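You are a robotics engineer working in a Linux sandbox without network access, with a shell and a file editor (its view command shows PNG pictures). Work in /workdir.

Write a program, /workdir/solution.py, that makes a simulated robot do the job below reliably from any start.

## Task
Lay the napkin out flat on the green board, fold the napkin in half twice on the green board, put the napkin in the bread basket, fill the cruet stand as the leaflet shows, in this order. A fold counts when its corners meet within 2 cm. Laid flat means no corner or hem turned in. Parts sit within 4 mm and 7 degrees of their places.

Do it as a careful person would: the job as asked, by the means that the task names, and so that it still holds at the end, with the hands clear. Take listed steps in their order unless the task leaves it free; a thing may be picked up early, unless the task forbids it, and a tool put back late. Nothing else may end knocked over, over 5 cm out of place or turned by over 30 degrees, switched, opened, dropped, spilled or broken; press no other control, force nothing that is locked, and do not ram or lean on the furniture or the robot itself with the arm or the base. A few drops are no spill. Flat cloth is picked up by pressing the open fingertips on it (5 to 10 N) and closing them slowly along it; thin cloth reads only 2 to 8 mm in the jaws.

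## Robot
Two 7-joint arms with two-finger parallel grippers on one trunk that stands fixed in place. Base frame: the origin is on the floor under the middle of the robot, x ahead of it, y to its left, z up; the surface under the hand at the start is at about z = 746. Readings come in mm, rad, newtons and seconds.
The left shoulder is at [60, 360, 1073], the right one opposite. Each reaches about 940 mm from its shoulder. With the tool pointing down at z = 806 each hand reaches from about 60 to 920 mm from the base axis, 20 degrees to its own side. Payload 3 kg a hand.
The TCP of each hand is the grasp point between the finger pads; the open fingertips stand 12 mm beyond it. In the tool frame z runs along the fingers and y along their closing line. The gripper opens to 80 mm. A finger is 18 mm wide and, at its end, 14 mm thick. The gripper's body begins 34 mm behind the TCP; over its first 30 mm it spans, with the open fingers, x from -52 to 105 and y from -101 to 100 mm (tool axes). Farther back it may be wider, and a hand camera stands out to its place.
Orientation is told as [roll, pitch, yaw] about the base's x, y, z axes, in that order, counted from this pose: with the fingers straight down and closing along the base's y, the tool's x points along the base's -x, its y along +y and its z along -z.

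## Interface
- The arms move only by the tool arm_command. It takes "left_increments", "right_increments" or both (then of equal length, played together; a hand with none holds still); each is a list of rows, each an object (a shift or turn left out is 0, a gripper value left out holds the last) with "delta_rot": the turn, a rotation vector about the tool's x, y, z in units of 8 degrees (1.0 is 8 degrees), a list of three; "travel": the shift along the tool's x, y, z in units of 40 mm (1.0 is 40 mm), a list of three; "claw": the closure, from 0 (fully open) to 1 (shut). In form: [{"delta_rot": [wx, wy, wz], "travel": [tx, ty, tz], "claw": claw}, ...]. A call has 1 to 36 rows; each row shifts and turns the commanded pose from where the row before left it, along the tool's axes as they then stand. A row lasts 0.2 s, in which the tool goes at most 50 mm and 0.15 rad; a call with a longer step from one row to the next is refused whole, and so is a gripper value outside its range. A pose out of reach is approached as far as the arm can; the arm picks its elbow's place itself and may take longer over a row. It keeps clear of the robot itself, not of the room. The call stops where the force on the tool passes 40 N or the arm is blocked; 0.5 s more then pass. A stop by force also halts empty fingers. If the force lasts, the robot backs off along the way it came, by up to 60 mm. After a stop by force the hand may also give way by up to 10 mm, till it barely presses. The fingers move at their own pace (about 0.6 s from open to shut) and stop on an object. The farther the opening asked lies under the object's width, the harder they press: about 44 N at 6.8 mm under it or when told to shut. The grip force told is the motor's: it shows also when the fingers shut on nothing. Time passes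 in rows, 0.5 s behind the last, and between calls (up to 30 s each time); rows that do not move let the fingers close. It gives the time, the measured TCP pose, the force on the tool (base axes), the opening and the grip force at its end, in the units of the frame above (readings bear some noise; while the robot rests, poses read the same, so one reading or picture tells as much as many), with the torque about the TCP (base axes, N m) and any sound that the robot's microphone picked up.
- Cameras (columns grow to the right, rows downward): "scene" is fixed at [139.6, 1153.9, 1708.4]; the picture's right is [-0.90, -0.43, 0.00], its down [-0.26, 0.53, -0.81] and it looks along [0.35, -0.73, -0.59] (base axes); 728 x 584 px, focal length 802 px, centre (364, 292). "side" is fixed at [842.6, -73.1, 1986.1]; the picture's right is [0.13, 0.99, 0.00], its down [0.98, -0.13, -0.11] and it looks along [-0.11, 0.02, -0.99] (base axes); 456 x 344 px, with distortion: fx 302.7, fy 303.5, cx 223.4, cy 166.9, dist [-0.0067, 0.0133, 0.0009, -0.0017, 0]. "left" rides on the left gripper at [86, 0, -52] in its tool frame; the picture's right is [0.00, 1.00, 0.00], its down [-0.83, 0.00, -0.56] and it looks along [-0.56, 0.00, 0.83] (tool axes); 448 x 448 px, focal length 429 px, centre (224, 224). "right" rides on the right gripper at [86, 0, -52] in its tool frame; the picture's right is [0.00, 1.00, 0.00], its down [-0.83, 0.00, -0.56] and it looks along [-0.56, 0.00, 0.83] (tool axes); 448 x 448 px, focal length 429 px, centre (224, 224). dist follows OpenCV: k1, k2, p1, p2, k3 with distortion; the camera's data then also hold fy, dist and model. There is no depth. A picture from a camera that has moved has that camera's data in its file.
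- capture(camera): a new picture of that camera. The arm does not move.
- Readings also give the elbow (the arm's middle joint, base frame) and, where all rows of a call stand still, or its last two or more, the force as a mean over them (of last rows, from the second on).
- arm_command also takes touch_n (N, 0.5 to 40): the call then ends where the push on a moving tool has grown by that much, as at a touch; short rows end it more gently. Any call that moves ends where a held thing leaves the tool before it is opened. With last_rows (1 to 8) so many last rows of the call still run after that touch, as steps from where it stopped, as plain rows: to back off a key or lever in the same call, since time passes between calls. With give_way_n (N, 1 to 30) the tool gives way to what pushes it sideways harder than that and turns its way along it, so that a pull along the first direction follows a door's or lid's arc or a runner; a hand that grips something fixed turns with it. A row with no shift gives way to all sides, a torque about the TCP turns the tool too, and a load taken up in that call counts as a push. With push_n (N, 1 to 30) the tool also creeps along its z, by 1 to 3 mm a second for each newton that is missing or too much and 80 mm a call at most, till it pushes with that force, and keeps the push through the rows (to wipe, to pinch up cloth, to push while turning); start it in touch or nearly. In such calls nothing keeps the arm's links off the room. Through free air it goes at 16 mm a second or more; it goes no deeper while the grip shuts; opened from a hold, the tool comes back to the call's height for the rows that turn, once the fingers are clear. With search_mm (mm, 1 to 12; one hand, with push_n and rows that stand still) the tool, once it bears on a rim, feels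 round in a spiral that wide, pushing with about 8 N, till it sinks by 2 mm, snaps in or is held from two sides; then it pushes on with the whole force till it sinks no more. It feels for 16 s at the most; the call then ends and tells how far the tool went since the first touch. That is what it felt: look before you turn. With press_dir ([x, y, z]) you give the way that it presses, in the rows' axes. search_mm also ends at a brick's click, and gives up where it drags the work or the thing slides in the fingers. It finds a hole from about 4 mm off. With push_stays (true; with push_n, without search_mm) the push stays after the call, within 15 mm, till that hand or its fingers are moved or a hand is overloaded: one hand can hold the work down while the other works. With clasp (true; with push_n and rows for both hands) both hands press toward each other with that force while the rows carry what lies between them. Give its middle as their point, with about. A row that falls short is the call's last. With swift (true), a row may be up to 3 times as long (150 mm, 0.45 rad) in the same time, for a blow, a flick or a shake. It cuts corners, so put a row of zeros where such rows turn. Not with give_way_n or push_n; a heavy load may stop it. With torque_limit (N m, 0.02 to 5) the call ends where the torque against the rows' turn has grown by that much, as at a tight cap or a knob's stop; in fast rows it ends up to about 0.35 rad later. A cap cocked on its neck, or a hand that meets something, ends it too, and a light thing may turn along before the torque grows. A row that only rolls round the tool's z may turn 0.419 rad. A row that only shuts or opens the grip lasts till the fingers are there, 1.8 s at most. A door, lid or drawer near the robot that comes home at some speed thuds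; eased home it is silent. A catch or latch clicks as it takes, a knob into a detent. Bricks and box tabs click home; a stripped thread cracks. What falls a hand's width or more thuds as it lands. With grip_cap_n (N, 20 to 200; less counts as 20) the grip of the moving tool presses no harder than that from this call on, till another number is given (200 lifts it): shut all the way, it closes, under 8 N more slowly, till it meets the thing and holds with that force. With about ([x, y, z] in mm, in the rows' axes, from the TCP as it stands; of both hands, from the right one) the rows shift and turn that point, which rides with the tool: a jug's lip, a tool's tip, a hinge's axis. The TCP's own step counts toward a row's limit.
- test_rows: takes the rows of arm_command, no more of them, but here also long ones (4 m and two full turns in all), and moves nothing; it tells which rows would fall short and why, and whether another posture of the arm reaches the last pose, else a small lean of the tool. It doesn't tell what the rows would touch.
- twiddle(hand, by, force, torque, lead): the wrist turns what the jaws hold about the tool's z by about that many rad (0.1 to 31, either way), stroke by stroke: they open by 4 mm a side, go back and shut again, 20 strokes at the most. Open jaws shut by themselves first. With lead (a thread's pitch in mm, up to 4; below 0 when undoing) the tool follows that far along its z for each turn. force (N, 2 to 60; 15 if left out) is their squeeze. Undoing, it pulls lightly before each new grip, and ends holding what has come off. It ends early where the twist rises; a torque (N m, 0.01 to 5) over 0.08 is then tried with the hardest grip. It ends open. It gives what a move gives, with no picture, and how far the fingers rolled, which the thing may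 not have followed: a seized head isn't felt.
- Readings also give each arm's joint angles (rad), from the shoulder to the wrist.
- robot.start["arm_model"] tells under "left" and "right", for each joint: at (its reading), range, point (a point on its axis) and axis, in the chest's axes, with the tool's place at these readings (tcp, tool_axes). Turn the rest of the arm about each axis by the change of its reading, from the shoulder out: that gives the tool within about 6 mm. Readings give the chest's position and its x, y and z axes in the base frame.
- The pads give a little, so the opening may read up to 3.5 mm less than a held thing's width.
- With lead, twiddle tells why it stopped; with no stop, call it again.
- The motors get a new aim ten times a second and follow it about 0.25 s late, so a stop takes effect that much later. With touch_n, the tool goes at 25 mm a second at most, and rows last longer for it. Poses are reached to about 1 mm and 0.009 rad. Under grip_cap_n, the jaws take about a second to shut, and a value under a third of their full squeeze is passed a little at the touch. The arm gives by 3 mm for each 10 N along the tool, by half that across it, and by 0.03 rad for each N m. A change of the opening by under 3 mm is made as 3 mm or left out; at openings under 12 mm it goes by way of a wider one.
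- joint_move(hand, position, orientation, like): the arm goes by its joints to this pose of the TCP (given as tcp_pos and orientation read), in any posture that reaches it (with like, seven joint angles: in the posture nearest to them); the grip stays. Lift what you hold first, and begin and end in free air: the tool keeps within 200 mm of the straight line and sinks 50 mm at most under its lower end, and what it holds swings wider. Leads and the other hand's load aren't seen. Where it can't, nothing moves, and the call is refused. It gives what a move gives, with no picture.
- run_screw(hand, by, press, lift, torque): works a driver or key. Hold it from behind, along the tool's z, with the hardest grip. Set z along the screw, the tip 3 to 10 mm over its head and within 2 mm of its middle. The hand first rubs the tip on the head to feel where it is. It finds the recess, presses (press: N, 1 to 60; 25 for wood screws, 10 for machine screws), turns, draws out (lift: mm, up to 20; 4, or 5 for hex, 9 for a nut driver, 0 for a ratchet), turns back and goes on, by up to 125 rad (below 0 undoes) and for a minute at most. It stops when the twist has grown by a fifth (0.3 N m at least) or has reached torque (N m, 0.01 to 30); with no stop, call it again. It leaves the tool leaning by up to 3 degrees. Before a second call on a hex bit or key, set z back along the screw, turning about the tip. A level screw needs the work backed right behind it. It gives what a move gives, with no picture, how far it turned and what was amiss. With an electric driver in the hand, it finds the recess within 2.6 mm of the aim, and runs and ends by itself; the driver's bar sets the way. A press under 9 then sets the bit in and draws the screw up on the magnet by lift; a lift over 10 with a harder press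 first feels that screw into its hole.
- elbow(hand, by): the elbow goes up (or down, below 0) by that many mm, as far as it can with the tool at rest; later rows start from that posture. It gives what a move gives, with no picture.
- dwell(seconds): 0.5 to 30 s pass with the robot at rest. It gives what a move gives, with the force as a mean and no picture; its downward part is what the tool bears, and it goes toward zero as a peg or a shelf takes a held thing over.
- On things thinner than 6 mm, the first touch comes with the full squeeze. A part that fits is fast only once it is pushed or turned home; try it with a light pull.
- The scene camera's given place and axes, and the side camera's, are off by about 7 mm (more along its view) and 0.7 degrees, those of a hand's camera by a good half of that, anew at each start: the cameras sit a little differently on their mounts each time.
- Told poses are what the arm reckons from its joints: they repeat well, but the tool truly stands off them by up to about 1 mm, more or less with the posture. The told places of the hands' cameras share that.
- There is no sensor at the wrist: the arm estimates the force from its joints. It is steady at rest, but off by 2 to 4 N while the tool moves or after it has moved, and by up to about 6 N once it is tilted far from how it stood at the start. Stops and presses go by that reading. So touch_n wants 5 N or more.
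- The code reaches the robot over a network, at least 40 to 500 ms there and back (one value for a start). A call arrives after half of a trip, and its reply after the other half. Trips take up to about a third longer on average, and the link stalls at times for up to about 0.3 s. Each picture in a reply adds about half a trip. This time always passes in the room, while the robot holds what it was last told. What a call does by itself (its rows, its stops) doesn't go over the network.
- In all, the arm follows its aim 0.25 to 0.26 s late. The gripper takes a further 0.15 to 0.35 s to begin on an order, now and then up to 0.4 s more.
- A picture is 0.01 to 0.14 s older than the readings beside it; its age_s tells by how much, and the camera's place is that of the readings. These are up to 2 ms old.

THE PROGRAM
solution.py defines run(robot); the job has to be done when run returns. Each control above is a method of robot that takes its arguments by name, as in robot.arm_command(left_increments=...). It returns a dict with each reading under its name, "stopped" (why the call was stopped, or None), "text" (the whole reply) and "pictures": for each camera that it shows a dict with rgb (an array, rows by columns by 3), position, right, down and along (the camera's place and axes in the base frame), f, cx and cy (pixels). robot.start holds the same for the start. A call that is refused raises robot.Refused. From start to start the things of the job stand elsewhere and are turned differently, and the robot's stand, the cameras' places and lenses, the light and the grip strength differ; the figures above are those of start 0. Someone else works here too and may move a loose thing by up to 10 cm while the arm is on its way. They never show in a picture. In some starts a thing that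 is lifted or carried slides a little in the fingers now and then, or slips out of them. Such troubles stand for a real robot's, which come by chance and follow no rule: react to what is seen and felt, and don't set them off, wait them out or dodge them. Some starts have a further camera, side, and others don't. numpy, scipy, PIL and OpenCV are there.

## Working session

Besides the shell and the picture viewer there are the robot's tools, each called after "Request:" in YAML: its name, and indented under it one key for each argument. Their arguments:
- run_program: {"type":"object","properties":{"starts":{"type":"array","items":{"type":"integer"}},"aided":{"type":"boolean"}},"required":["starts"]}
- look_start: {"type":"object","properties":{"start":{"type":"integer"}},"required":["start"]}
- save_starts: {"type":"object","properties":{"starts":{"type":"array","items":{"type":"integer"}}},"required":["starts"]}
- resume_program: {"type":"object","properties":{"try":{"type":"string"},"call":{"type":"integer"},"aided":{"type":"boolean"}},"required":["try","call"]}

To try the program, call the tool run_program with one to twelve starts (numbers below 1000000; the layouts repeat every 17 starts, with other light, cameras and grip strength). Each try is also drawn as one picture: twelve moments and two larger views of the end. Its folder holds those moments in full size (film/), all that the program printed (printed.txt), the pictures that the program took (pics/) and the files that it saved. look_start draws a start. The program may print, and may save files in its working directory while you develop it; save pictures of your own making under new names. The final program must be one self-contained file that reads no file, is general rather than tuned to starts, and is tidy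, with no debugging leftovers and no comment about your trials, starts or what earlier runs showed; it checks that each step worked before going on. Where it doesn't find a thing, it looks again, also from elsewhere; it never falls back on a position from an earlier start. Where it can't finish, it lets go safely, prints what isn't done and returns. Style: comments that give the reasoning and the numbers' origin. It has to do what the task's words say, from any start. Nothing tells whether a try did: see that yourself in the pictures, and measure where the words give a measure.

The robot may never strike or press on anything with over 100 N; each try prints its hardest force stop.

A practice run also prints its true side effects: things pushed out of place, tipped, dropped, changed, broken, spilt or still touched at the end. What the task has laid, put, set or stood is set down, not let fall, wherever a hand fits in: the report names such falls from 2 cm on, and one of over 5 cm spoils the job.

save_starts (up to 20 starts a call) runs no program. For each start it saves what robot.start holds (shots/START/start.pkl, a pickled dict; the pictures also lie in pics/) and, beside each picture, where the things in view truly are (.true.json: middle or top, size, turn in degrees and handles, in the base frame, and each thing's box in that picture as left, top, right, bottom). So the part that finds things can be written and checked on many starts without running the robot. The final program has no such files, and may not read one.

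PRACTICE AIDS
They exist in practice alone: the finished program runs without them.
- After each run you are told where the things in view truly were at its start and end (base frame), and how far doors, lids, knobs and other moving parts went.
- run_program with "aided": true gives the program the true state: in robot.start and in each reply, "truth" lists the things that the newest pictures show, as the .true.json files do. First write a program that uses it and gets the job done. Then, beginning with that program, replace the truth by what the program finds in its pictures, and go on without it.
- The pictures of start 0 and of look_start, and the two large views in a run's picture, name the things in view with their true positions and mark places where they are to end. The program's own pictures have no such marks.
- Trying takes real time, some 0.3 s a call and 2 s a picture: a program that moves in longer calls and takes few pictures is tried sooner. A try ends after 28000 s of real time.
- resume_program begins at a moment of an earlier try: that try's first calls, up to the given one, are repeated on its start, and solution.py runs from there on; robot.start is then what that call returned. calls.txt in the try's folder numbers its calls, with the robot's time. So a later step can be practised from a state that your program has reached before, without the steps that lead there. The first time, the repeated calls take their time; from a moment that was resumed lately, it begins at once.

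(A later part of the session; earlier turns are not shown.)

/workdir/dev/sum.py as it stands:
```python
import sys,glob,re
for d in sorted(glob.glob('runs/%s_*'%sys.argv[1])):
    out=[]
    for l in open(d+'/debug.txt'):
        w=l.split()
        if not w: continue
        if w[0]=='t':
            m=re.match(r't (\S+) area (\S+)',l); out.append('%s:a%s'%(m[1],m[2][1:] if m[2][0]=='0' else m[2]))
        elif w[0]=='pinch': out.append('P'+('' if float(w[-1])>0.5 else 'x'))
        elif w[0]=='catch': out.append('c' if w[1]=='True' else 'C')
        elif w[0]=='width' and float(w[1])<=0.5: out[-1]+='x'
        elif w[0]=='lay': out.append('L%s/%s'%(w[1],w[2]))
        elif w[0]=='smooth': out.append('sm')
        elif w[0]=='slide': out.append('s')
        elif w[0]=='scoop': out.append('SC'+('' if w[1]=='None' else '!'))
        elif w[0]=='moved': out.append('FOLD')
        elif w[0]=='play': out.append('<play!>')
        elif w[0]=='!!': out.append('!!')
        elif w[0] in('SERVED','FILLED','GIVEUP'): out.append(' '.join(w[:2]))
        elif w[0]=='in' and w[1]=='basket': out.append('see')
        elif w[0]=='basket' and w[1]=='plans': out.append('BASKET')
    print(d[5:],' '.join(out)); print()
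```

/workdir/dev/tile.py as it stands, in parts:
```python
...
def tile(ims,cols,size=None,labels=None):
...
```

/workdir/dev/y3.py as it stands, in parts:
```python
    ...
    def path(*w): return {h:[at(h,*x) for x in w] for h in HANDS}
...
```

Request:
run_program:
  starts: [54,60,68,69,70,72,73,75,76,79,80,81]
  aided: true

```text
start 54: the program ran to its end; ended at 479 s after 220 calls; force stops 0; side effects: napkin is still touched; picture: runs/101_start54/film.png
truly, at the start (base frame, mm): napkin middle [575.0, -262.0, 759.0], its own corners [[617.0, -230.0, 740.0], [671.0, -297.0, 741.0], [623.0, -358.0, 741.0], [524.0, -200.0, 744.0]], 24% lying open; green board top [645.0, 90.0, 746.0], turned 90.0 degrees; bread basket top [871.0, -301.0, 745.0], turned -78.0 degrees; cruet stand middle [768.0, 439.0, 796.0], turned -4.0 degrees; oil cruet middle [602.0, 547.0, 810.0], turned 98.0 degrees; chilli oil bottle middle [603.0, 362.0, 789.0], turned 160.0 degrees; vinegar cruet middle [742.0, 582.0, 810.0], turned 174.0 degrees; salt shaker middle [548.0, 446.0, 773.0], turned 114.0 degrees; toothpick holder middle [535.0, 340.0, 771.0], turned -51.0 degrees; pepper shaker middle [664.0, 321.0, 773.0], turned -176.0 degrees
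truly, at the end (base frame, mm): napkin middle [554.0, -27.0, 1138.0], its own corners [[539.0, 1.0, 1033.0], [565.0, -12.0, 1315.0], [542.0, -4.0, 1081.0], [560.0, -2.0, 927.0]], 12% lying open; green board top [645.0, 90.0, 746.0], turned 90.0 degrees; bread basket top [871.0, -301.0, 745.0], turned -78.0 degrees; cruet stand middle [768.0, 439.0, 796.0], turned -4.0 degrees; oil cruet middle [602.0, 547.0, 810.0], turned 98.0 degrees; chilli oil bottle middle [603.0, 362.0, 789.0], turned 160.0 degrees; vinegar cruet middle [742.0, 582.0, 810.0], turned 174.0 degrees; salt shaker middle [548.0, 446.0, 773.0], turned 114.0 degrees; toothpick holder middle [535.0, 340.0, 771.0], turned -51.0 degrees; pepper shaker middle [664.0, 321.0, 773.0], turned -176.0 degrees

start 60: the program ran to its end; ended at 543 s after 218 calls; force stops 0; side effects: none; picture: runs/101_start60/film.png
truly, at the start (base frame, mm): napkin middle [486.0, -296.0, 758.0], its own corners [[546.0, -254.0, 741.0], [580.0, -345.0, 742.0], [464.0, -397.0, 741.0], [376.0, -181.0, 741.0]], 32% lying open; green board top [545.0, 40.0, 746.0], turned 90.0 degrees; bread basket top [761.0, -322.0, 745.0], turned -93.0 degrees; cruet stand middle [610.0, 370.0, 796.0], turned 86.0 degrees; oil cruet middle [571.0, 596.0, 810.0], turned 175.0 degrees; chilli oil bottle middle [484.0, 508.0, 789.0], turned -106.0 degrees; vinegar cruet middle [476.0, 271.0, 810.0], turned 38.0 degrees; salt shaker middle [479.0, 349.0, 773.0], turned -103.0 degrees; toothpick holder middle [569.0, 509.0, 771.0], turned -124.0 degrees; pepper shaker middle [406.0, 369.0, 773.0], turned 33.0 degrees; bread basket middle [761.0, -322.0, 760.0], turned -93.0 degrees; cruet stand leaflet middle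 [884.0, 258.0, 873.0], turned -91.0 degrees
truly, at the end (base frame, mm): napkin middle [750.0, -331.0, 750.0], its own corners [[663.0, -392.0, 746.0], [674.0, -394.0, 764.0], [662.0, -395.0, 748.0], [662.0, -392.0, 748.0]], 25% lying open; green board top [545.0, 40.0, 746.0], turned 90.0 degrees; bread basket top [761.0, -322.0, 745.0], turned -93.0 degrees; cruet stand middle [610.0, 370.0, 796.0], turned 86.0 degrees; oil cruet middle [571.0, 596.0, 810.0], turned 175.0 degrees; chilli oil bottle middle [484.0, 508.0, 789.0], turned -106.0 degrees; vinegar cruet middle [476.0, 271.0, 810.0], turned 38.0 degrees; salt shaker middle [479.0, 349.0, 773.0], turned -103.0 degrees; toothpick holder middle [569.0, 509.0, 771.0], turned -124.0 degrees; pepper shaker middle [406.0, 369.0, 773.0], turned 33.0 degrees

start 68: the program ran to its end; ended at 495 s after 203 calls; force stops 0; side effects: none; picture: runs/101_start68/film.png
truly, at the start (base frame, mm): napkin middle [587.0, -308.0, 758.0], its own corners [[638.0, -294.0, 740.0], [674.0, -344.0, 762.0], [602.0, -391.0, 778.0], [512.0, -215.0, 741.0]], 29% lying open; green board top [645.0, 40.0, 746.0], turned 90.0 degrees; bread basket top [860.0, -351.0, 745.0], turned -89.0 degrees; cruet stand middle [739.0, 482.0, 796.0], turned -112.0 degrees; oil cruet middle [476.0, 279.0, 810.0], turned -132.0 degrees; chilli oil bottle middle [731.0, 284.0, 789.0], turned -150.0 degrees; vinegar cruet middle [606.0, 373.0, 810.0], turned -104.0 degrees; salt shaker middle [603.0, 553.0, 773.0], turned 129.0 degrees; toothpick holder middle [612.0, 479.0, 771.0], turned -154.0 degrees; pepper shaker middle [548.0, 302.0, 773.0], turned 99.0 degrees; bread basket middle [860.0, -351.0,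 760.0], turned -89.0 degrees; cruet stand leaflet middle [965.0, 375.0, 873.0], turned -84.0 degrees
truly, at the end (base frame, mm): napkin middle [626.0, -6.0, 747.0], its own corners [[799.0, 153.0, 752.0], [466.0, 164.0, 747.0], [451.0, -165.0, 747.0], [782.0, -176.0, 745.0]], 98% lying open; green board top [645.0, 40.0, 746.0], turned 90.0 degrees; bread basket top [860.0, -351.0, 745.0], turned -89.0 degrees; cruet stand middle [739.0, 482.0, 796.0], turned -112.0 degrees; oil cruet middle [476.0, 279.0, 810.0], turned -132.0 degrees; chilli oil bottle middle [731.0, 284.0, 789.0], turned -150.0 degrees; vinegar cruet middle [606.0, 373.0, 810.0], turned -104.0 degrees; salt shaker middle [603.0, 553.0, 773.0], turned 129.0 degrees; toothpick holder middle [612.0, 479.0, 771.0], turned -154.0 degrees; pepper shaker middle [548.0, 302.0, 773.0], turned 99.0 degrees

start 69: the program ran to its end; ended at 522 s after 267 calls; force stops 0; side effects: none; picture: runs/101_start69/film.png
truly, at the start (base frame, mm): napkin middle [517.0, -332.0, 754.0], its own corners [[572.0, -309.0, 740.0], [621.0, -347.0, 741.0], [497.0, -435.0, 741.0], [394.0, -251.0, 741.0]], 38% lying open; green board top [595.0, -10.0, 746.0], turned 90.0 degrees; bread basket top [823.0, -386.0, 745.0], turned -80.0 degrees; cruet stand middle [721.0, 329.0, 796.0], turned -103.0 degrees; oil cruet middle [627.0, 480.0, 810.0], turned 80.0 degrees; chilli oil bottle middle [576.0, 228.0, 789.0], turned 62.0 degrees; vinegar cruet middle [504.0, 256.0, 810.0], turned 108.0 degrees; salt shaker middle [414.0, 334.0, 773.0], turned -135.0 degrees; toothpick holder middle [581.0, 392.0, 771.0], turned 175.0 degrees; pepper shaker middle [517.0, 368.0, 773.0], turned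 29.0 degrees; bread basket middle [823.0, -386.0, 760.0], turned -80.0 degrees
truly, at the end (base frame, mm): napkin middle [640.0, -110.0, 750.0], its own corners [[594.0, -174.0, 748.0], [610.0, -288.0, 745.0], [435.0, -84.0, 747.0], [705.0, 111.0, 757.0]], 67% lying open; green board top [595.0, -10.0, 746.0], turned 90.0 degrees; bread basket top [823.0, -386.0, 745.0], turned -80.0 degrees; cruet stand middle [721.0, 329.0, 796.0], turned -103.0 degrees; oil cruet middle [627.0, 480.0, 810.0], turned 80.0 degrees; chilli oil bottle middle [576.0, 228.0, 789.0], turned 62.0 degrees; vinegar cruet middle [504.0, 256.0, 810.0], turned 108.0 degrees; salt shaker middle [414.0, 334.0, 773.0], turned -135.0 degrees; toothpick holder middle [581.0, 392.0, 771.0], turned 175.0 degrees; pepper shaker middle [517.0, 368.0, 773.0], turned 29.0 degrees

start 70: the program ran to its end; ended at 491 s after 209 calls; force stops 0; side effects: none; picture: runs/101_start70/film.png
truly, at the start (base frame, mm): napkin middle [583.0, -438.0, 754.0], its own corners [[635.0, -415.0, 741.0], [669.0, -494.0, 741.0], [517.0, -598.0, 741.0], [518.0, -307.0, 743.0]], 41% lying open; green board top [645.0, -60.0, 746.0], turned 90.0 degrees; bread basket top [864.0, -440.0, 745.0], turned -100.0 degrees; cruet stand middle [769.0, 334.0, 796.0], turned -94.0 degrees; oil cruet middle [606.0, 317.0, 810.0], turned 13.0 degrees; chilli oil bottle middle [558.0, 375.0, 789.0], turned -102.0 degrees; vinegar cruet middle [568.0, 180.0, 810.0], turned -47.0 degrees; salt shaker middle [675.0, 189.0, 773.0], turned -64.0 degrees; toothpick holder middle [649.0, 467.0, 771.0], turned 41.0 degrees; pepper shaker middle [465.0, 177.0, 773.0], turned -46.0 degrees; bread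 basket middle [864.0, -440.0, 760.0], turned -100.0 degrees
truly, at the end (base frame, mm): napkin middle [550.0, -102.0, 746.0], its own corners [[712.0, 65.0, 748.0], [718.0, -258.0, 749.0], [387.0, -274.0, 734.0], [384.0, 60.0, 732.0]], 98% lying open; green board top [645.0, -60.0, 746.0], turned 90.0 degrees; bread basket top [864.0, -440.0, 745.0], turned -100.0 degrees; cruet stand middle [769.0, 334.0, 796.0], turned -94.0 degrees; oil cruet middle [606.0, 317.0, 810.0], turned 13.0 degrees; chilli oil bottle middle [558.0, 375.0, 789.0], turned -102.0 degrees; vinegar cruet middle [568.0, 180.0, 810.0], turned -47.0 degrees; salt shaker middle [675.0, 189.0, 773.0], turned -64.0 degrees; toothpick holder middle [649.0, 467.0, 771.0], turned 41.0 degrees; pepper shaker middle [465.0, 177.0, 773.0], turned -46.0 degrees

start 72: the program ran to its end; ended at 373 s after 162 calls; force stops 0; side effects: none; picture: runs/101_start72/film.png
truly, at the start (base frame, mm): napkin middle [497.0, -403.0, 755.0], its own corners [[542.0, -359.0, 741.0], [591.0, -427.0, 747.0], [527.0, -516.0, 741.0], [419.0, -317.0, 741.0]], 31% lying open; green board top [545.0, -60.0, 746.0], turned 90.0 degrees; bread basket top [844.0, -408.0, 745.0], turned -91.0 degrees; cruet stand middle [630.0, 273.0, 796.0], turned -90.0 degrees; oil cruet middle [438.0, 336.0, 810.0], turned 83.0 degrees; chilli oil bottle middle [513.0, 283.0, 789.0], turned -121.0 degrees; vinegar cruet middle [620.0, 450.0, 810.0], turned -86.0 degrees; salt shaker middle [517.0, 190.0, 773.0], turned -171.0 degrees; toothpick holder middle [549.0, 450.0, 771.0], turned -160.0 degrees; pepper shaker middle [424.0, 243.0, 773.0], turned 43.0 degrees; cruet stand leaflet middle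 [865.0, 140.0, 873.0], turned -87.0 degrees
truly, at the end (base frame, mm): napkin middle [834.0, -414.0, 750.0], its own corners [[767.0, -495.0, 756.0], [756.0, -490.0, 747.0], [757.0, -497.0, 746.0], [758.0, -471.0, 746.0]], 26% lying open; green board top [545.0, -60.0, 746.0], turned 90.0 degrees; bread basket top [844.0, -408.0, 745.0], turned -91.0 degrees; cruet stand middle [630.0, 273.0, 796.0], turned -90.0 degrees; oil cruet middle [438.0, 336.0, 810.0], turned 83.0 degrees; chilli oil bottle middle [513.0, 283.0, 789.0], turned -121.0 degrees; vinegar cruet middle [620.0, 450.0, 810.0], turned -86.0 degrees; salt shaker middle [517.0, 190.0, 773.0], turned -171.0 degrees; toothpick holder middle [549.0, 450.0, 771.0], turned -160.0 degrees; pepper shaker middle [424.0, 243.0, 773.0], turned 43.0 degrees

start 73: the program ran to its end; ended at 466 s after 187 calls; force stops 0; side effects: none; picture: runs/101_start73/film.png
truly, at the start (base frame, mm): napkin middle [533.0, -399.0, 755.0], its own corners [[599.0, -341.0, 741.0], [636.0, -435.0, 742.0], [475.0, -535.0, 741.0], [452.0, -281.0, 742.0]], 38% lying open; green board top [595.0, -60.0, 746.0], turned 90.0 degrees; bread basket top [843.0, -439.0, 745.0], turned -100.0 degrees; cruet stand middle [727.0, 287.0, 796.0], turned -85.0 degrees; oil cruet middle [497.0, 211.0, 810.0], turned 88.0 degrees; chilli oil bottle middle [605.0, 260.0, 789.0], turned 158.0 degrees; vinegar cruet middle [721.0, 442.0, 810.0], turned -142.0 degrees; salt shaker middle [466.0, 275.0, 773.0], turned 173.0 degrees; toothpick holder middle [398.0, 177.0, 771.0], turned -162.0 degrees; pepper shaker middle [563.0, 457.0, 773.0], turned -13.0 degrees; cruet stand leaflet middle [932.0,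 288.0, 873.0], turned -89.0 degrees
truly, at the end (base frame, mm): napkin middle [834.0, -445.0, 748.0], its own corners [[745.0, -510.0, 751.0], [742.0, -511.0, 746.0], [754.0, -519.0, 747.0], [754.0, -519.0, 746.0]], 26% lying open; green board top [595.0, -60.0, 746.0], turned 90.0 degrees; bread basket top [843.0, -439.0, 745.0], turned -100.0 degrees; cruet stand middle [727.0, 287.0, 796.0], turned -85.0 degrees; oil cruet middle [497.0, 211.0, 810.0], turned 88.0 degrees; chilli oil bottle middle [605.0, 260.0, 789.0], turned 158.0 degrees; vinegar cruet middle [721.0, 442.0, 810.0], turned -142.0 degrees; salt shaker middle [466.0, 275.0, 773.0], turned 173.0 degrees; toothpick holder middle [398.0, 177.0, 771.0], turned -162.0 degrees; pepper shaker middle [563.0, 457.0, 773.0], turned -13.0 degrees

start 75: the program ran to its end; ended at 574 s after 257 calls; force stops 0; side effects: none; picture: runs/101_start75/film.png
truly, at the start (base frame, mm): napkin middle [613.0, -379.0, 755.0], its own corners [[641.0, -347.0, 741.0], [701.0, -369.0, 772.0], [670.0, -507.0, 741.0], [503.0, -347.0, 741.0]], 33% lying open; green board top [695.0, -10.0, 746.0], turned 90.0 degrees; bread basket top [915.0, -361.0, 745.0], turned -62.0 degrees; cruet stand middle [783.0, 392.0, 796.0], turned 13.0 degrees; oil cruet middle [640.0, 255.0, 810.0], turned -175.0 degrees; chilli oil bottle middle [613.0, 344.0, 789.0], turned -44.0 degrees; vinegar cruet middle [539.0, 330.0, 810.0], turned -125.0 degrees; salt shaker middle [851.0, 228.0, 773.0], turned -7.0 degrees; toothpick holder middle [582.0, 250.0, 771.0], turned -168.0 degrees; pepper shaker middle [624.0, 407.0, 773.0], turned -138.0 degrees
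truly, at the end (base frame, mm): napkin middle [680.0, 0.0, 749.0], its own corners [[762.0, 83.0, 751.0], [750.0, 77.0, 747.0], [751.0, 79.0, 748.0], [763.0, 76.0, 747.0]], 26% lying open; green board top [695.0, -10.0, 746.0], turned 90.0 degrees; bread basket top [915.0, -361.0, 745.0], turned -62.0 degrees; cruet stand middle [783.0, 392.0, 796.0], turned 13.0 degrees; oil cruet middle [640.0, 255.0, 810.0], turned -175.0 degrees; chilli oil bottle middle [613.0, 344.0, 789.0], turned -44.0 degrees; vinegar cruet middle [539.0, 330.0, 810.0], turned -125.0 degrees; salt shaker middle [851.0, 228.0, 773.0], turned -7.0 degrees; toothpick holder middle [582.0, 250.0, 771.0], turned -168.0 degrees; pepper shaker middle [624.0, 407.0, 773.0], turned -138.0 degrees

start 76: the program ran to its end; ended at 428 s after 161 calls; force stops 0; side effects: napkin is still touched; picture: runs/101_start76/film.png
truly, at the start (base frame, mm): napkin middle [607.0, -441.0, 756.0], its own corners [[656.0, -416.0, 741.0], [699.0, -469.0, 749.0], [631.0, -557.0, 741.0], [491.0, -367.0, 743.0]], 32% lying open; green board top [695.0, -60.0, 746.0], turned 90.0 degrees; bread basket top [929.0, -409.0, 745.0], turned -94.0 degrees; cruet stand middle [802.0, 292.0, 796.0], turned -20.0 degrees; oil cruet middle [637.0, 192.0, 810.0], turned 117.0 degrees; chilli oil bottle middle [563.0, 221.0, 789.0], turned 70.0 degrees; vinegar cruet middle [582.0, 325.0, 810.0], turned -96.0 degrees; salt shaker middle [635.0, 257.0, 773.0], turned -62.0 degrees; toothpick holder middle [822.0, 442.0, 771.0], turned -64.0 degrees; pepper shaker middle [703.0, 166.0, 773.0], turned -72.0 degrees; bread basket middle [929.0, -409.0, 760.0], turned -94.0 degrees; cruet stand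 leaflet middle [1032.0, 272.0, 873.0], turned -94.0 degrees
truly, at the end (base frame, mm): napkin middle [566.0, -130.0, 929.0], its own corners [[559.0, -120.0, 1037.0], [559.0, -125.0, 1040.0], [561.0, -135.0, 1028.0], [561.0, -132.0, 1028.0]], 11% lying open; green board top [695.0, -60.0, 746.0], turned 90.0 degrees; bread basket top [929.0, -409.0, 745.0], turned -94.0 degrees; cruet stand middle [802.0, 292.0, 796.0], turned -20.0 degrees; oil cruet middle [637.0, 192.0, 810.0], turned 117.0 degrees; chilli oil bottle middle [563.0, 221.0, 789.0], turned 70.0 degrees; vinegar cruet middle [582.0, 325.0, 810.0], turned -96.0 degrees; salt shaker middle [635.0, 257.0, 773.0], turned -62.0 degrees; toothpick holder middle [822.0, 442.0, 771.0], turned -64.0 degrees; pepper shaker middle [703.0, 166.0, 773.0], turned -72.0 degrees

start 79: the program ran to its end; ended at 568 s after 258 calls; force stops 0; side effects: none; picture: runs/101_start79/film.png
truly, at the start (base frame, mm): napkin middle [501.0, -315.0, 758.0], its own corners [[543.0, -286.0, 740.0], [549.0, -308.0, 755.0], [527.0, -441.0, 741.0], [413.0, -254.0, 741.0]], 28% lying open; green board top [595.0, 40.0, 746.0], turned 90.0 degrees; bread basket top [826.0, -308.0, 745.0], turned -100.0 degrees; cruet stand middle [723.0, 454.0, 796.0], turned -99.0 degrees; oil cruet middle [501.0, 363.0, 810.0], turned 180.0 degrees; chilli oil bottle middle [702.0, 269.0, 789.0], turned 107.0 degrees; vinegar cruet middle [556.0, 277.0, 810.0], turned 19.0 degrees; salt shaker middle [403.0, 345.0, 773.0], turned -177.0 degrees; toothpick holder middle [580.0, 519.0, 771.0], turned 144.0 degrees; pepper shaker middle [436.0, 277.0, 773.0], turned 39.0 degrees; cruet stand leaflet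 middle [934.0, 345.0, 873.0], turned -88.0 degrees; bread basket middle [826.0, -308.0, 760.0], turned -100.0 degrees
truly, at the end (base frame, mm): napkin middle [582.0, -4.0, 749.0], its own corners [[654.0, 80.0, 747.0], [652.0, 83.0, 747.0], [659.0, 77.0, 748.0], [656.0, 76.0, 749.0]], 26% lying open; green board top [595.0, 40.0, 746.0], turned 90.0 degrees; bread basket top [849.0, -318.0, 745.0], turned -106.0 degrees; cruet stand middle [723.0, 454.0, 796.0], turned -99.0 degrees; oil cruet middle [501.0, 363.0, 810.0], turned 180.0 degrees; chilli oil bottle middle [702.0, 269.0, 789.0], turned 107.0 degrees; vinegar cruet middle [556.0, 277.0, 810.0], turned 19.0 degrees; salt shaker middle [403.0, 345.0, 773.0], turned -177.0 degrees; toothpick holder middle [580.0, 519.0, 771.0], turned 144.0 degrees; pepper shaker middle [436.0, 277.0, 773.0], turned 39.0 degrees

start 80: the program ran to its end; ended at 561 s after 235 calls; force stops 0; side effects: none; picture: runs/101_start80/film.png
truly, at the start (base frame, mm): napkin middle [489.0, -336.0, 758.0], its own corners [[531.0, -300.0, 740.0], [577.0, -351.0, 777.0], [482.0, -399.0, 741.0], [403.0, -240.0, 746.0]], 34% lying open; green board top [545.0, 40.0, 746.0], turned 90.0 degrees; bread basket top [848.0, -286.0, 745.0], turned -88.0 degrees; cruet stand middle [665.0, 361.0, 796.0], turned -85.0 degrees; oil cruet middle [540.0, 432.0, 810.0], turned 86.0 degrees; chilli oil bottle middle [466.0, 408.0, 789.0], turned 167.0 degrees; vinegar cruet middle [604.0, 533.0, 810.0], turned -31.0 degrees; salt shaker middle [392.0, 269.0, 773.0], turned 162.0 degrees; toothpick holder middle [472.0, 266.0, 771.0], turned 77.0 degrees; pepper shaker middle [456.0, 340.0, 773.0],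 turned -64.0 degrees; cruet stand leaflet middle [861.0, 413.0, 873.0], turned -91.0 degrees
truly, at the end (base frame, mm): napkin middle [529.0, 9.0, 749.0], its own corners [[601.0, 89.0, 749.0], [613.0, 90.0, 750.0], [609.0, 92.0, 750.0], [601.0, 85.0, 747.0]], 27% lying open; green board top [545.0, 40.0, 746.0], turned 90.0 degrees; bread basket top [848.0, -286.0, 745.0], turned -88.0 degrees; cruet stand middle [665.0, 361.0, 796.0], turned -85.0 degrees; oil cruet middle [540.0, 432.0, 810.0], turned 86.0 degrees; chilli oil bottle middle [466.0, 408.0, 789.0], turned 167.0 degrees; vinegar cruet middle [604.0, 533.0, 810.0], turned -31.0 degrees; salt shaker middle [392.0, 269.0, 773.0], turned 162.0 degrees; toothpick holder middle [472.0, 266.0, 771.0], turned 77.0 degrees; pepper shaker middle [456.0, 340.0, 773.0], turned -64.0 degrees

start 81: the program ran to its end; ended at 479 s after 212 calls; force stops 0; side effects: napkin is still touched; picture: runs/101_start81/film.png
truly, at the start (base frame, mm): napkin middle [546.0, -239.0, 755.0], its own corners [[583.0, -184.0, 741.0], [628.0, -329.0, 741.0], [531.0, -365.0, 741.0], [430.0, -168.0, 741.0]], 36% lying open; green board top [595.0, 90.0, 746.0], turned 90.0 degrees; bread basket top [823.0, -304.0, 745.0], turned -77.0 degrees; cruet stand middle [701.0, 411.0, 796.0], turned -15.0 degrees; oil cruet middle [442.0, 412.0, 810.0], turned -151.0 degrees; chilli oil bottle middle [776.0, 553.0, 789.0], turned -111.0 degrees; vinegar cruet middle [550.0, 389.0, 810.0], turned -152.0 degrees; salt shaker middle [478.0, 319.0, 773.0], turned 144.0 degrees; toothpick holder middle [391.0, 322.0, 771.0], turned -107.0 degrees; pepper shaker middle [565.0, 469.0, 773.0], turned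 9.0 degrees
truly, at the end (base frame, mm): napkin middle [551.0, -15.0, 1154.0], its own corners [[551.0, -9.0, 1304.0], [609.0, 60.0, 1090.0], [489.0, -45.0, 1002.0], [554.0, 62.0, 1076.0]], 12% lying open; green board top [595.0, 90.0, 746.0], turned 90.0 degrees; bread basket top [823.0, -304.0, 745.0], turned -77.0 degrees; cruet stand middle [701.0, 411.0, 796.0], turned -15.0 degrees; oil cruet middle [442.0, 412.0, 810.0], turned -151.0 degrees; chilli oil bottle middle [776.0, 553.0, 789.0], turned -111.0 degrees; vinegar cruet middle [550.0, 389.0, 810.0], turned -152.0 degrees; salt shaker middle [478.0, 319.0, 773.0], turned 144.0 degrees; toothpick holder middle [391.0, 322.0, 771.0], turned -107.0 degrees; pepper shaker middle [565.0, 469.0, 773.0], turned 9.0 degrees
```

```bash
cd /workdir; python dev/sum.py 101; for d in runs/101_*; do echo == $d; grep -B1 -A4 "^moved" $d/debug.txt | grep -v "^hem\|^--\|^slide\|^unwind" | sed -E 's/^(scoop \S+ \[[^]]*\]).*/\1/; s/\} \{left:\[[0-9]+ .*//' | cut -c1-150; done
```

```text
101_start54 25.4:a.22 P c C L278/-1 158:a.71 s SC L267/1 248:a1.00 s 266:a1.00 s s SC FOLD s SC FOLD 415:a.26 P c GIVEUP Late()

101_start60 26.2:a.31 P c L253/-1 131:a.56 s SC L223/-1 198:a.83 s 232:a.84 s SC L266/1 295:a1.00 sm 313:a1.00 s SC FOLD s s SC FOLD s see SC BASKET GIVEUP Late()

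101_start68 28.5:a.27 !! P 112:a.31 P c L240/-1 214:a.38 !! P 290:a.37 Px <play!> 320:a.37 P c L285/-1 428:a.63 s SC L255/1 GIVEUP Late()

101_start69 25.3:a.35 P c L267/-1 114:a.67 s SC L255/1 179:a1.00 s SC FOLD s SC FOLD 314:a.25 P c Cx Cx C L303/-1 GIVEUP Late()

101_start70 26.3:a.38 P c L239/-1 110:a.53 P c L268/-1 219:a.65 s SC L268/1 277:a.99 s SC! s s s SC! !! s 429:a.95 s 456:a.99 s !! SC! GIVEUP Late()

101_start72 26.7:a.29 P c L281/-1 112:a.54 s SC L254/1 184:a.99 s SC FOLD s SC FOLD s see SC BASKET see SERVED 373

101_start73 27.2:a.35 P c L248/-1 130:a.62 s SC L263/1 195:a.94 s SC L262/-1 257:a1.00 s SC FOLD s SC FOLD s see SC BASKET see SERVED 465

101_start75 26.9:a.31 P c L301/-1 115:a.66 s SC L260/1 170:a1.00 s SC FOLD s 241:a.51 P c C L199/-1 377:a.84 s SC L251/1 434:a1.00 s SC FOLD s SC FOLD GIVEUP Late()

101_start76 28.4:a.30 P c L258/-1 128:a.57 s SC L243/1 192:a1.00 s SC FOLD s s SC FOLD s see SC BASKET GIVEUP GiveUp('the

101_start79 26.0:a.27 P c L264/-1 118:a.54 P c L262/-1 217:a.38 P c C L290/-1 357:a.74 s SC L265/1 429:a1.01 s SC FOLD s SC FOLD GIVEUP Late()

101_start80 26.4:a.32 P c L255/-1 124:a.45 P c L274/-1 225:a.62 s SC L265/1 297:a.98 s 315:a.98 sm 335:a.99 s s SC FOLD s SC s s SC FOLD GIVEUP Late()

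101_start81 27.6:a.34 P c C L287/-1 184:a.71 s SC L238/-1 242:a.99 s SC FOLD s s SC FOLD 406:a.27 P c GIVEUP Late()

== runs/101_start54
scoop None [1.80 1.90]
moved {left:[-1.48 -4.5] right:[-1.41 2.82]} {left:16.4 right:13.3
  true [[709 -115 752] [682 -104 833] [676 225 820] [718 214 747]]
  snap 7 #152 0.51 [[708 -117 748] [732 -108 747] [714 220 750] [713 214 747]] 763
folded? [-4.8 3.0] [0.17 2.68] [0.99 0.54 3.9 7.0] 2.34 0.21
scoop None [2.40 2.40]
moved {left:[5.7 -0.03] right:[-4.0 -0.09]} {left:18.2 right:21.4
  true [[720 60 747] [712 85 747] [677 84 827] [675 83 817]]
  snap 9 #182 0.27 [[728 58 747] [722 83 747] [730 80 747] [712 83 748]] 767
folded? [0.92 0.21] [-1.91 7.3] [4.8 5.0 3.3 0.88] 1.42 1.37
  snap 10 #185 0.27 [[728 58 747] [722 83 747] [730 80 747] [712 83 748]] 767
== runs/101_start60
scoop None [1.80 1.80]
moved {left:[1.45 0.50] right:[1.04 -0.05]} {left:13.1 right:14.0
  true [[625 -163 747] [601 152 747] [581 165 817] [582 -165 822]]
  snap 8 #154 0.51 [[626 -163 747] [602 152 747] [617 162 763] [625 -164 750]] 763
folded? [3.7 -1.92] [2.55 -3.6] [4.7 5.3 2.92 0.69] 1.45 0.21
scoop None [2.60 2.60]
moved {left:[-0.85 1.47] right:[-2.20 -0.07]} {left:20.4 right:20.0
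  true [[610 91 747] [566 88 823] [567 91 824] [610 88 750]]
  snap 11 #192 0.27 [[609 91 747] [599 86 763] [610 92 748] [610 89 747]] 763
folded? [2.29 -2.04] [0.13 -1.24] [3.5 1.35 2.06 0.82] 1.05 0.16
== runs/101_start68
== runs/101_start69
scoop None [1.70 2.00]
moved {left:[-2.55 -1.89] right:[-6.6 2.50]} {left:14.6 right:13.4
  true [[632 112 821] [669 111 748] [661 -223 747] [633 -206 832]]
  snap 5 #105 0.51 [[666 112 753] [669 111 748] [662 -223 747] [674 -211 747]] 763
folded? [0.08 1.54] [0.73 0.00] [2.10 3.2 5.9 5.9] 2.43 0.16
scoop None [3.1 2.20]
moved {left:[-0.60 0.58] right:[-1.95 -8.6]} {left:17.5 right:18.3
  true [[624 82 830] [623 85 827] [666 73 747] [654 85 747]]
  snap 7 #137 0.26 [[693 81 747] [684 85 747] [678 75 747] [667 87 747]] 766
folded? [12.6 -22.1] [1.86 5.8] [11.3 2.10 1.45 0.60] 2.42 7.3
  snap 8 #140 0.26 [[693 81 747] [684 85 747] [678 75 747] [667 87 747]] 766
== runs/101_start70
== runs/101_start72
scoop None [1.70 1.70]
moved {left:[0.78 2.12] right:[-5.8 0.36]} {left:13.7 right:13.9
  true [[623 88 747] [575 90 822] [583 -239 819] [616 -237 747]]
  snap 5 #105 0.50 [[624 89 747] [617 93 750] [643 -234 747] [619 -238 747]] 762
folded? [-6.0 3.2] [7.1 2.59] [0.63 2.63 0.56 3.1] 2.49 0.19
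scoop None [2.30 2.30]
moved {left:[-0.48 -1.08] right:[-0.02 -1.27]} {left:17.6 right:18.7
  true [[570 62 814] [573 55 823] [613 61 747] [615 38 747]]
  snap 7 #135 0.27 [[602 61 750] [613 56 747] [608 64 747] [612 40 747]] 767
folded? [4.7 1.95] [-2.09 0.97] [5.1 3.6 2.36 2.59] 2.42 0.21
== runs/101_start73
scoop None [2.00 2.00]
moved {left:[-0.72 -2.26] right:[0.66 0.56]} {left:14.0 right:13.7
  true [[670 69 747] [619 65 823] [633 -266 822] [671 -263 747]]
  snap 6 #129 0.52 [[669 69 747] [666 66 759] [670 -267 747] [671 -263 747]] 759
folded? [0.31 -0.07] [4.9 3.1] [1.00 1.64 2.35 1.78] 1.16 0.12
scoop None [3.1 2.30]
moved {left:[-2.62 2.47] right:[-0.58 -2.44]} {left:18.0 right:17.0
  true [[621 47 822] [623 43 829] [663 52 747] [660 53 747]]
  snap 8 #159 0.26 [[685 40 754] [690 40 747] [678 51 747] [674 53 747]] 764
folded? [-0.16 -3.8] [1.38 3.7] [9.1 0.90 1.70 0.71] 1.22 0.19
== runs/101_start75
scoop None [2.00 2.00]
moved {left:[1.54 -6.7] right:[-7.4 -4.4]} {left:14.0 right:11.4
  true [[766 132 756] [729 134 823] [744 -194 820] [759 -192 762]]
  snap 5 #102 0.51 [[767 132 747] [770 135 748] [794 -192 747] [771 -198 748]] 763
folded? [-0.05 0.19] [4.6 -2.42] [0.68 3.9 1.04 3.3] 2.35 0.17
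scoop None [2.00 2.00]
moved {left:[-2.42 -5.4] right:[-1.11 -2.41]} {left:13.6 right:14.1
  true [[770 129 763] [767 -197 747] [732 -197 822] [715 124 817]]
  snap 10 #227 0.52 [[770 128 763] [768 -198 747] [770 -199 748] [757 121 767]] 767
folded? [-1.96 4.4] [4.4 3.6] [0.76 5.4 3.4 4.8] 2.16 0.14
scoop None [2.30 2.30]
moved {left:[-1.01 -3.3] right:[-3.9 3.1]} {left:18.5 right:19.3
  true [[724 84 829] [760 76 747] [761 78 748] [724 74 826]]
  snap 12 #257 0.26 [[762 83 751] [750 77 747] [751 79 748] [763 76 747]] 764
GIVEUP Late()
== runs/101_start76
scoop None [1.60 1.70]
moved {left:[-1.51 -1.43] right:[-0.35 0.47]} {left:14.7 right:12.4
  true [[738 66 820] [770 64 747] [768 -268 747] [736 -266 813]]
  snap 5 #101 0.53 [[771 64 748] [770 64 747] [774 -268 747] [772 -268 748]] 754
folded? [-0.03 -0.33] [0.37 -1.84] [2.04 3.6 3.5 1.85] 2.08 0.13
scoop None [2.50 2.40]
moved {left:[-2.09 0.27] right:[-2.62 -1.28]} {left:18.1 right:19.6
  true [[724 43 827] [723 42 824] [762 45 747] [762 43 748]]
  snap 8 #142 0.26 [[766 42 748] [760 44 750] [753 51 747] [753 49 748]] 764
folded? [4.1 -0.96] [-0.24 3.1] [9.0 0.85 1.46 1.08] 1.29 0.26
== runs/101_start79
scoop None [1.90 1.60]
moved {left:[1.34 0.84] right:[-0.04 -5.0]} {left:13.5 right:13.6
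  true [[671 -158 756] [642 -151 819] [633 170 822] [668 171 747]]
  snap 7 #227 0.51 [[672 -160 747] [675 -154 747] [673 172 748] [672 172 747]] 756
folded? [-0.56 2.03] [4.2 2.82] [4.0 1.85 3.1 2.04] 0.92 0.13
scoop None [2.50 2.50]
moved {left:[-2.67 -1.79] right:[-0.48 -1.06]} {left:22.6 right:20.2
  true [[664 77 747] [660 81 747] [619 74 827] [618 74 826]]
  snap 9 #258 0.26 [[654 80 747] [652 83 747] [659 77 748] [656 76 749]] 760
GIVEUP Late()
== runs/101_start80
scoop None [1.80 1.80]
moved {left:[2.63 1.10] right:[-9.8 -5.4]} {left:16.6 right:13.2
  true [[576 -148 821] [578 181 817] [621 182 749] [605 -140 766]]
  snap 9 #174 0.51 [[623 -148 752] [616 183 748] [622 182 747] [619 -147 752]] 765
folded? [-3.1 4.6] [-0.04 -1.90] [0.82 2.55 6.6 3.9] 2.90 0.19
scoop None [3.1 2.60]
moved {left:[-0.84 -0.24] right:[-5.1 -10.8]} {left:18.9 right:19.1
  true [[608 87 751] [572 86 828] [571 89 826] [607 83 751]]
  snap 14 #235 0.27 [[601 89 749] [613 90 750] [609 92 750] [601 85 747]] 763
GIVEUP Late()
== runs/101_start81
scoop None [1.80 1.80]
moved {left:[1.99 -1.15] right:[-0.36 -2.03]} {left:14.5 right:15.0
  true [[625 -118 821] [632 209 826] [670 209 747] [665 -120 755]]
  snap 5 #133 0.52 [[665 -119 752] [677 211 747] [673 208 747] [666 -122 752]] 753
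folded? [-0.12 2.11] [3.3 2.27] [0.67 2.89 5.0 2.75] 1.78 0.15
scoop None [3.0 2.40]
moved {left:[-0.60 -0.28] right:[-4.1 -2.40]} {left:20.2 right:20.3
  true [[658 85 751] [623 84 837] [620 85 826] [661 87 751]]
  snap 8 #173 0.26 [[646 86 748] [671 88 753] [654 89 750] [648 88 747]] 767
folded? [10.4 -0.93] [-0.99 -1.18] [3.4 3.1 1.22 1.15] 1.95 0.58
  snap 9 #177 0.26 [[646 86 748] [671 88 753] [654 89 750] [648 88 747]] 767
```

```bash
cd /workdir; python3 - <<'P'
import sys,glob,cv2; sys.path.insert(0,'dev'); from tile import tile
fs=['54/n06','54/n07','72/n04','72/n05','75/n04','75/n05','69/n07','81/n08']
fs=['runs/101_start%s.png'%f for f in fs]
ims=[cv2.imread(f) for f in fs]
ims=[im if i<6 else im[100:380,100:380] for i,im in enumerate(ims)]
cv2.imwrite('view/a.png',tile(ims,4,480,[f.split('start')[1][:-4] for f in fs]))
P
grep -v "^   true" runs/101_start68/debug.txt | cut -c1-200 | head -24; echo; grep -A1 "^scoop\|!!" runs/101_start70/debug.txt | cut -c1-260 | tail -22; echo; grep -A6 "^folded" runs/101_start75/debug.txt | head -8 | cut -c1-200; tail -5 runs/101_start76/debug.txt | cut -c1-200
```

```text
  snap 1 #10 0.29 [[638 -294 740] [674 -344 762] [602 -391 778] [512 -215 741]] 805
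t 28.5 area 0.27 
hem None 0 0
  !! 15 row 12 (right hand): the held thing left the tool [] sw [-4 4]
pinch [493 -320 754 -27.6 0.00 0.00] [21.6] 8.2
  snap 2 #46 0.34 [[638 -295 740] [675 -345 761] [526 -459 741] [511 -223 741]] 797
  snap 3 #48 0.34 [[638 -295 740] [675 -345 761] [526 -459 741] [511 -223 741]] 797
t 112 area 0.31 
hem None 0 0
pinch [570 -358 754 146 0.00 0.00] [21.3] 2.10
catch True hang 302 yaw 40 -90 -3 [596 -4.9 990] 41
  width 1.80
lay 240 -1 {left:[766 132 774 -90 -11.4 -2.77] right:[627 -108 774 90 -20.0 -0.01]}
  snap 4 #90 0.38 [[822 142 747] [512 28.0 747] [528 -138 747] [659 130 747]] 793
  snap 5 #92 0.38 [[822 142 747] [512 28.0 747] [528 -138 747] [659 130 747]] 793
t 214 area 0.38 
hem None 0 0
  !! 96 row 13 (right hand): the held thing left the tool [] sw [9 1]
pinch [598 -3.3 760 90 0.00 0.00] [62] 3.8
  snap 6 #126 0.37 [[818 128 747] [513 26.0 747] [516 -130 747] [643 129 747]] 780
  snap 7 #128 0.37 [[818 128 747] [513 26.0 747] [516 -130 747] [643 129 747]] 780
t 290 area 0.37 
hem None 0 0
pinch [594 52 760 -60 0.00 0.00] [23.4] 0.00

scoop None [1.70 2.20] [0.00 0.00] [[-0.71 2.54 -0.52 -0.15] [0.79 2.67 -2.28 0.46]]
lay 268 1 {left:[477 33 774 -90 20.0 0.02] right:[477 -235 774 90 20.0 0.02]}
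--
scoop the right hand fell short by 5 mm [79 80] [0.00 0.00] [[-0.97 2.38 -1.07 -0.29] [-0.50 2.82 0.01 -0.59]]
  snap 6 #137 0.98 [[718 73 750] [721 -252 749] [389 -265 740] [387 70 738]] 756
--
scoop the right hand fell short by 4 mm [79 80] [0.00 0.00] [[-1.00 2.36 -1.16 -0.33] [-0.48 2.81 0.02 -0.59]]
  !! 166  [right(row 1: joint 6 at its end (1 is at the shoulder); short by ] sw [-40 -20]
  snap 10 #172 1.00 [[717 74 750] [719 -250 749] [387 -263 737] [387 73 738]] 755
--
  !! 201  [right(row 4: joint 6 at its end (1 is at the shoulder); short by ] sw [-17 -13]
scoop the left hand fell short by 31 mm [79 79] [0.00 0.00] [[-0.55 2.34 -1.66 0.03] [-0.41 2.92 -0.00 -0.56]]
  snap 13 #209 0.98 [[712 65 748] [718 -258 749] [387 -274 734] [384 60 732]] 757

folded? [-0.05 0.19] [4.6 -2.42] [0.68 3.9 1.04 3.3] 2.35 0.17
hem [-317 -150] [-10.8 141] 87
slide [698 -36] [597 5.6] 87 None
  snap 6 #105 0.51 [[767 132 747] [770 135 748] [794 -192 747] [771 -198 748]] 763
t 241 area 0.51 
hem None 0 0
pinch [691 -132 760 90 0.00 0.00] [71] 2.00
--
  snap 9 #154 0.27 [[430 -120 740] [433 -125 742] [434 -135 739] [435 -134 740]] 764
in basket [-401 265] [170 171 173 169] 0.19
scoop None [2.60] [0.00] [[0.26 2.40 -1.90 0.28]]
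basket plans []
GIVEUP GiveUp('the hand does not reach into the bread basket')
```

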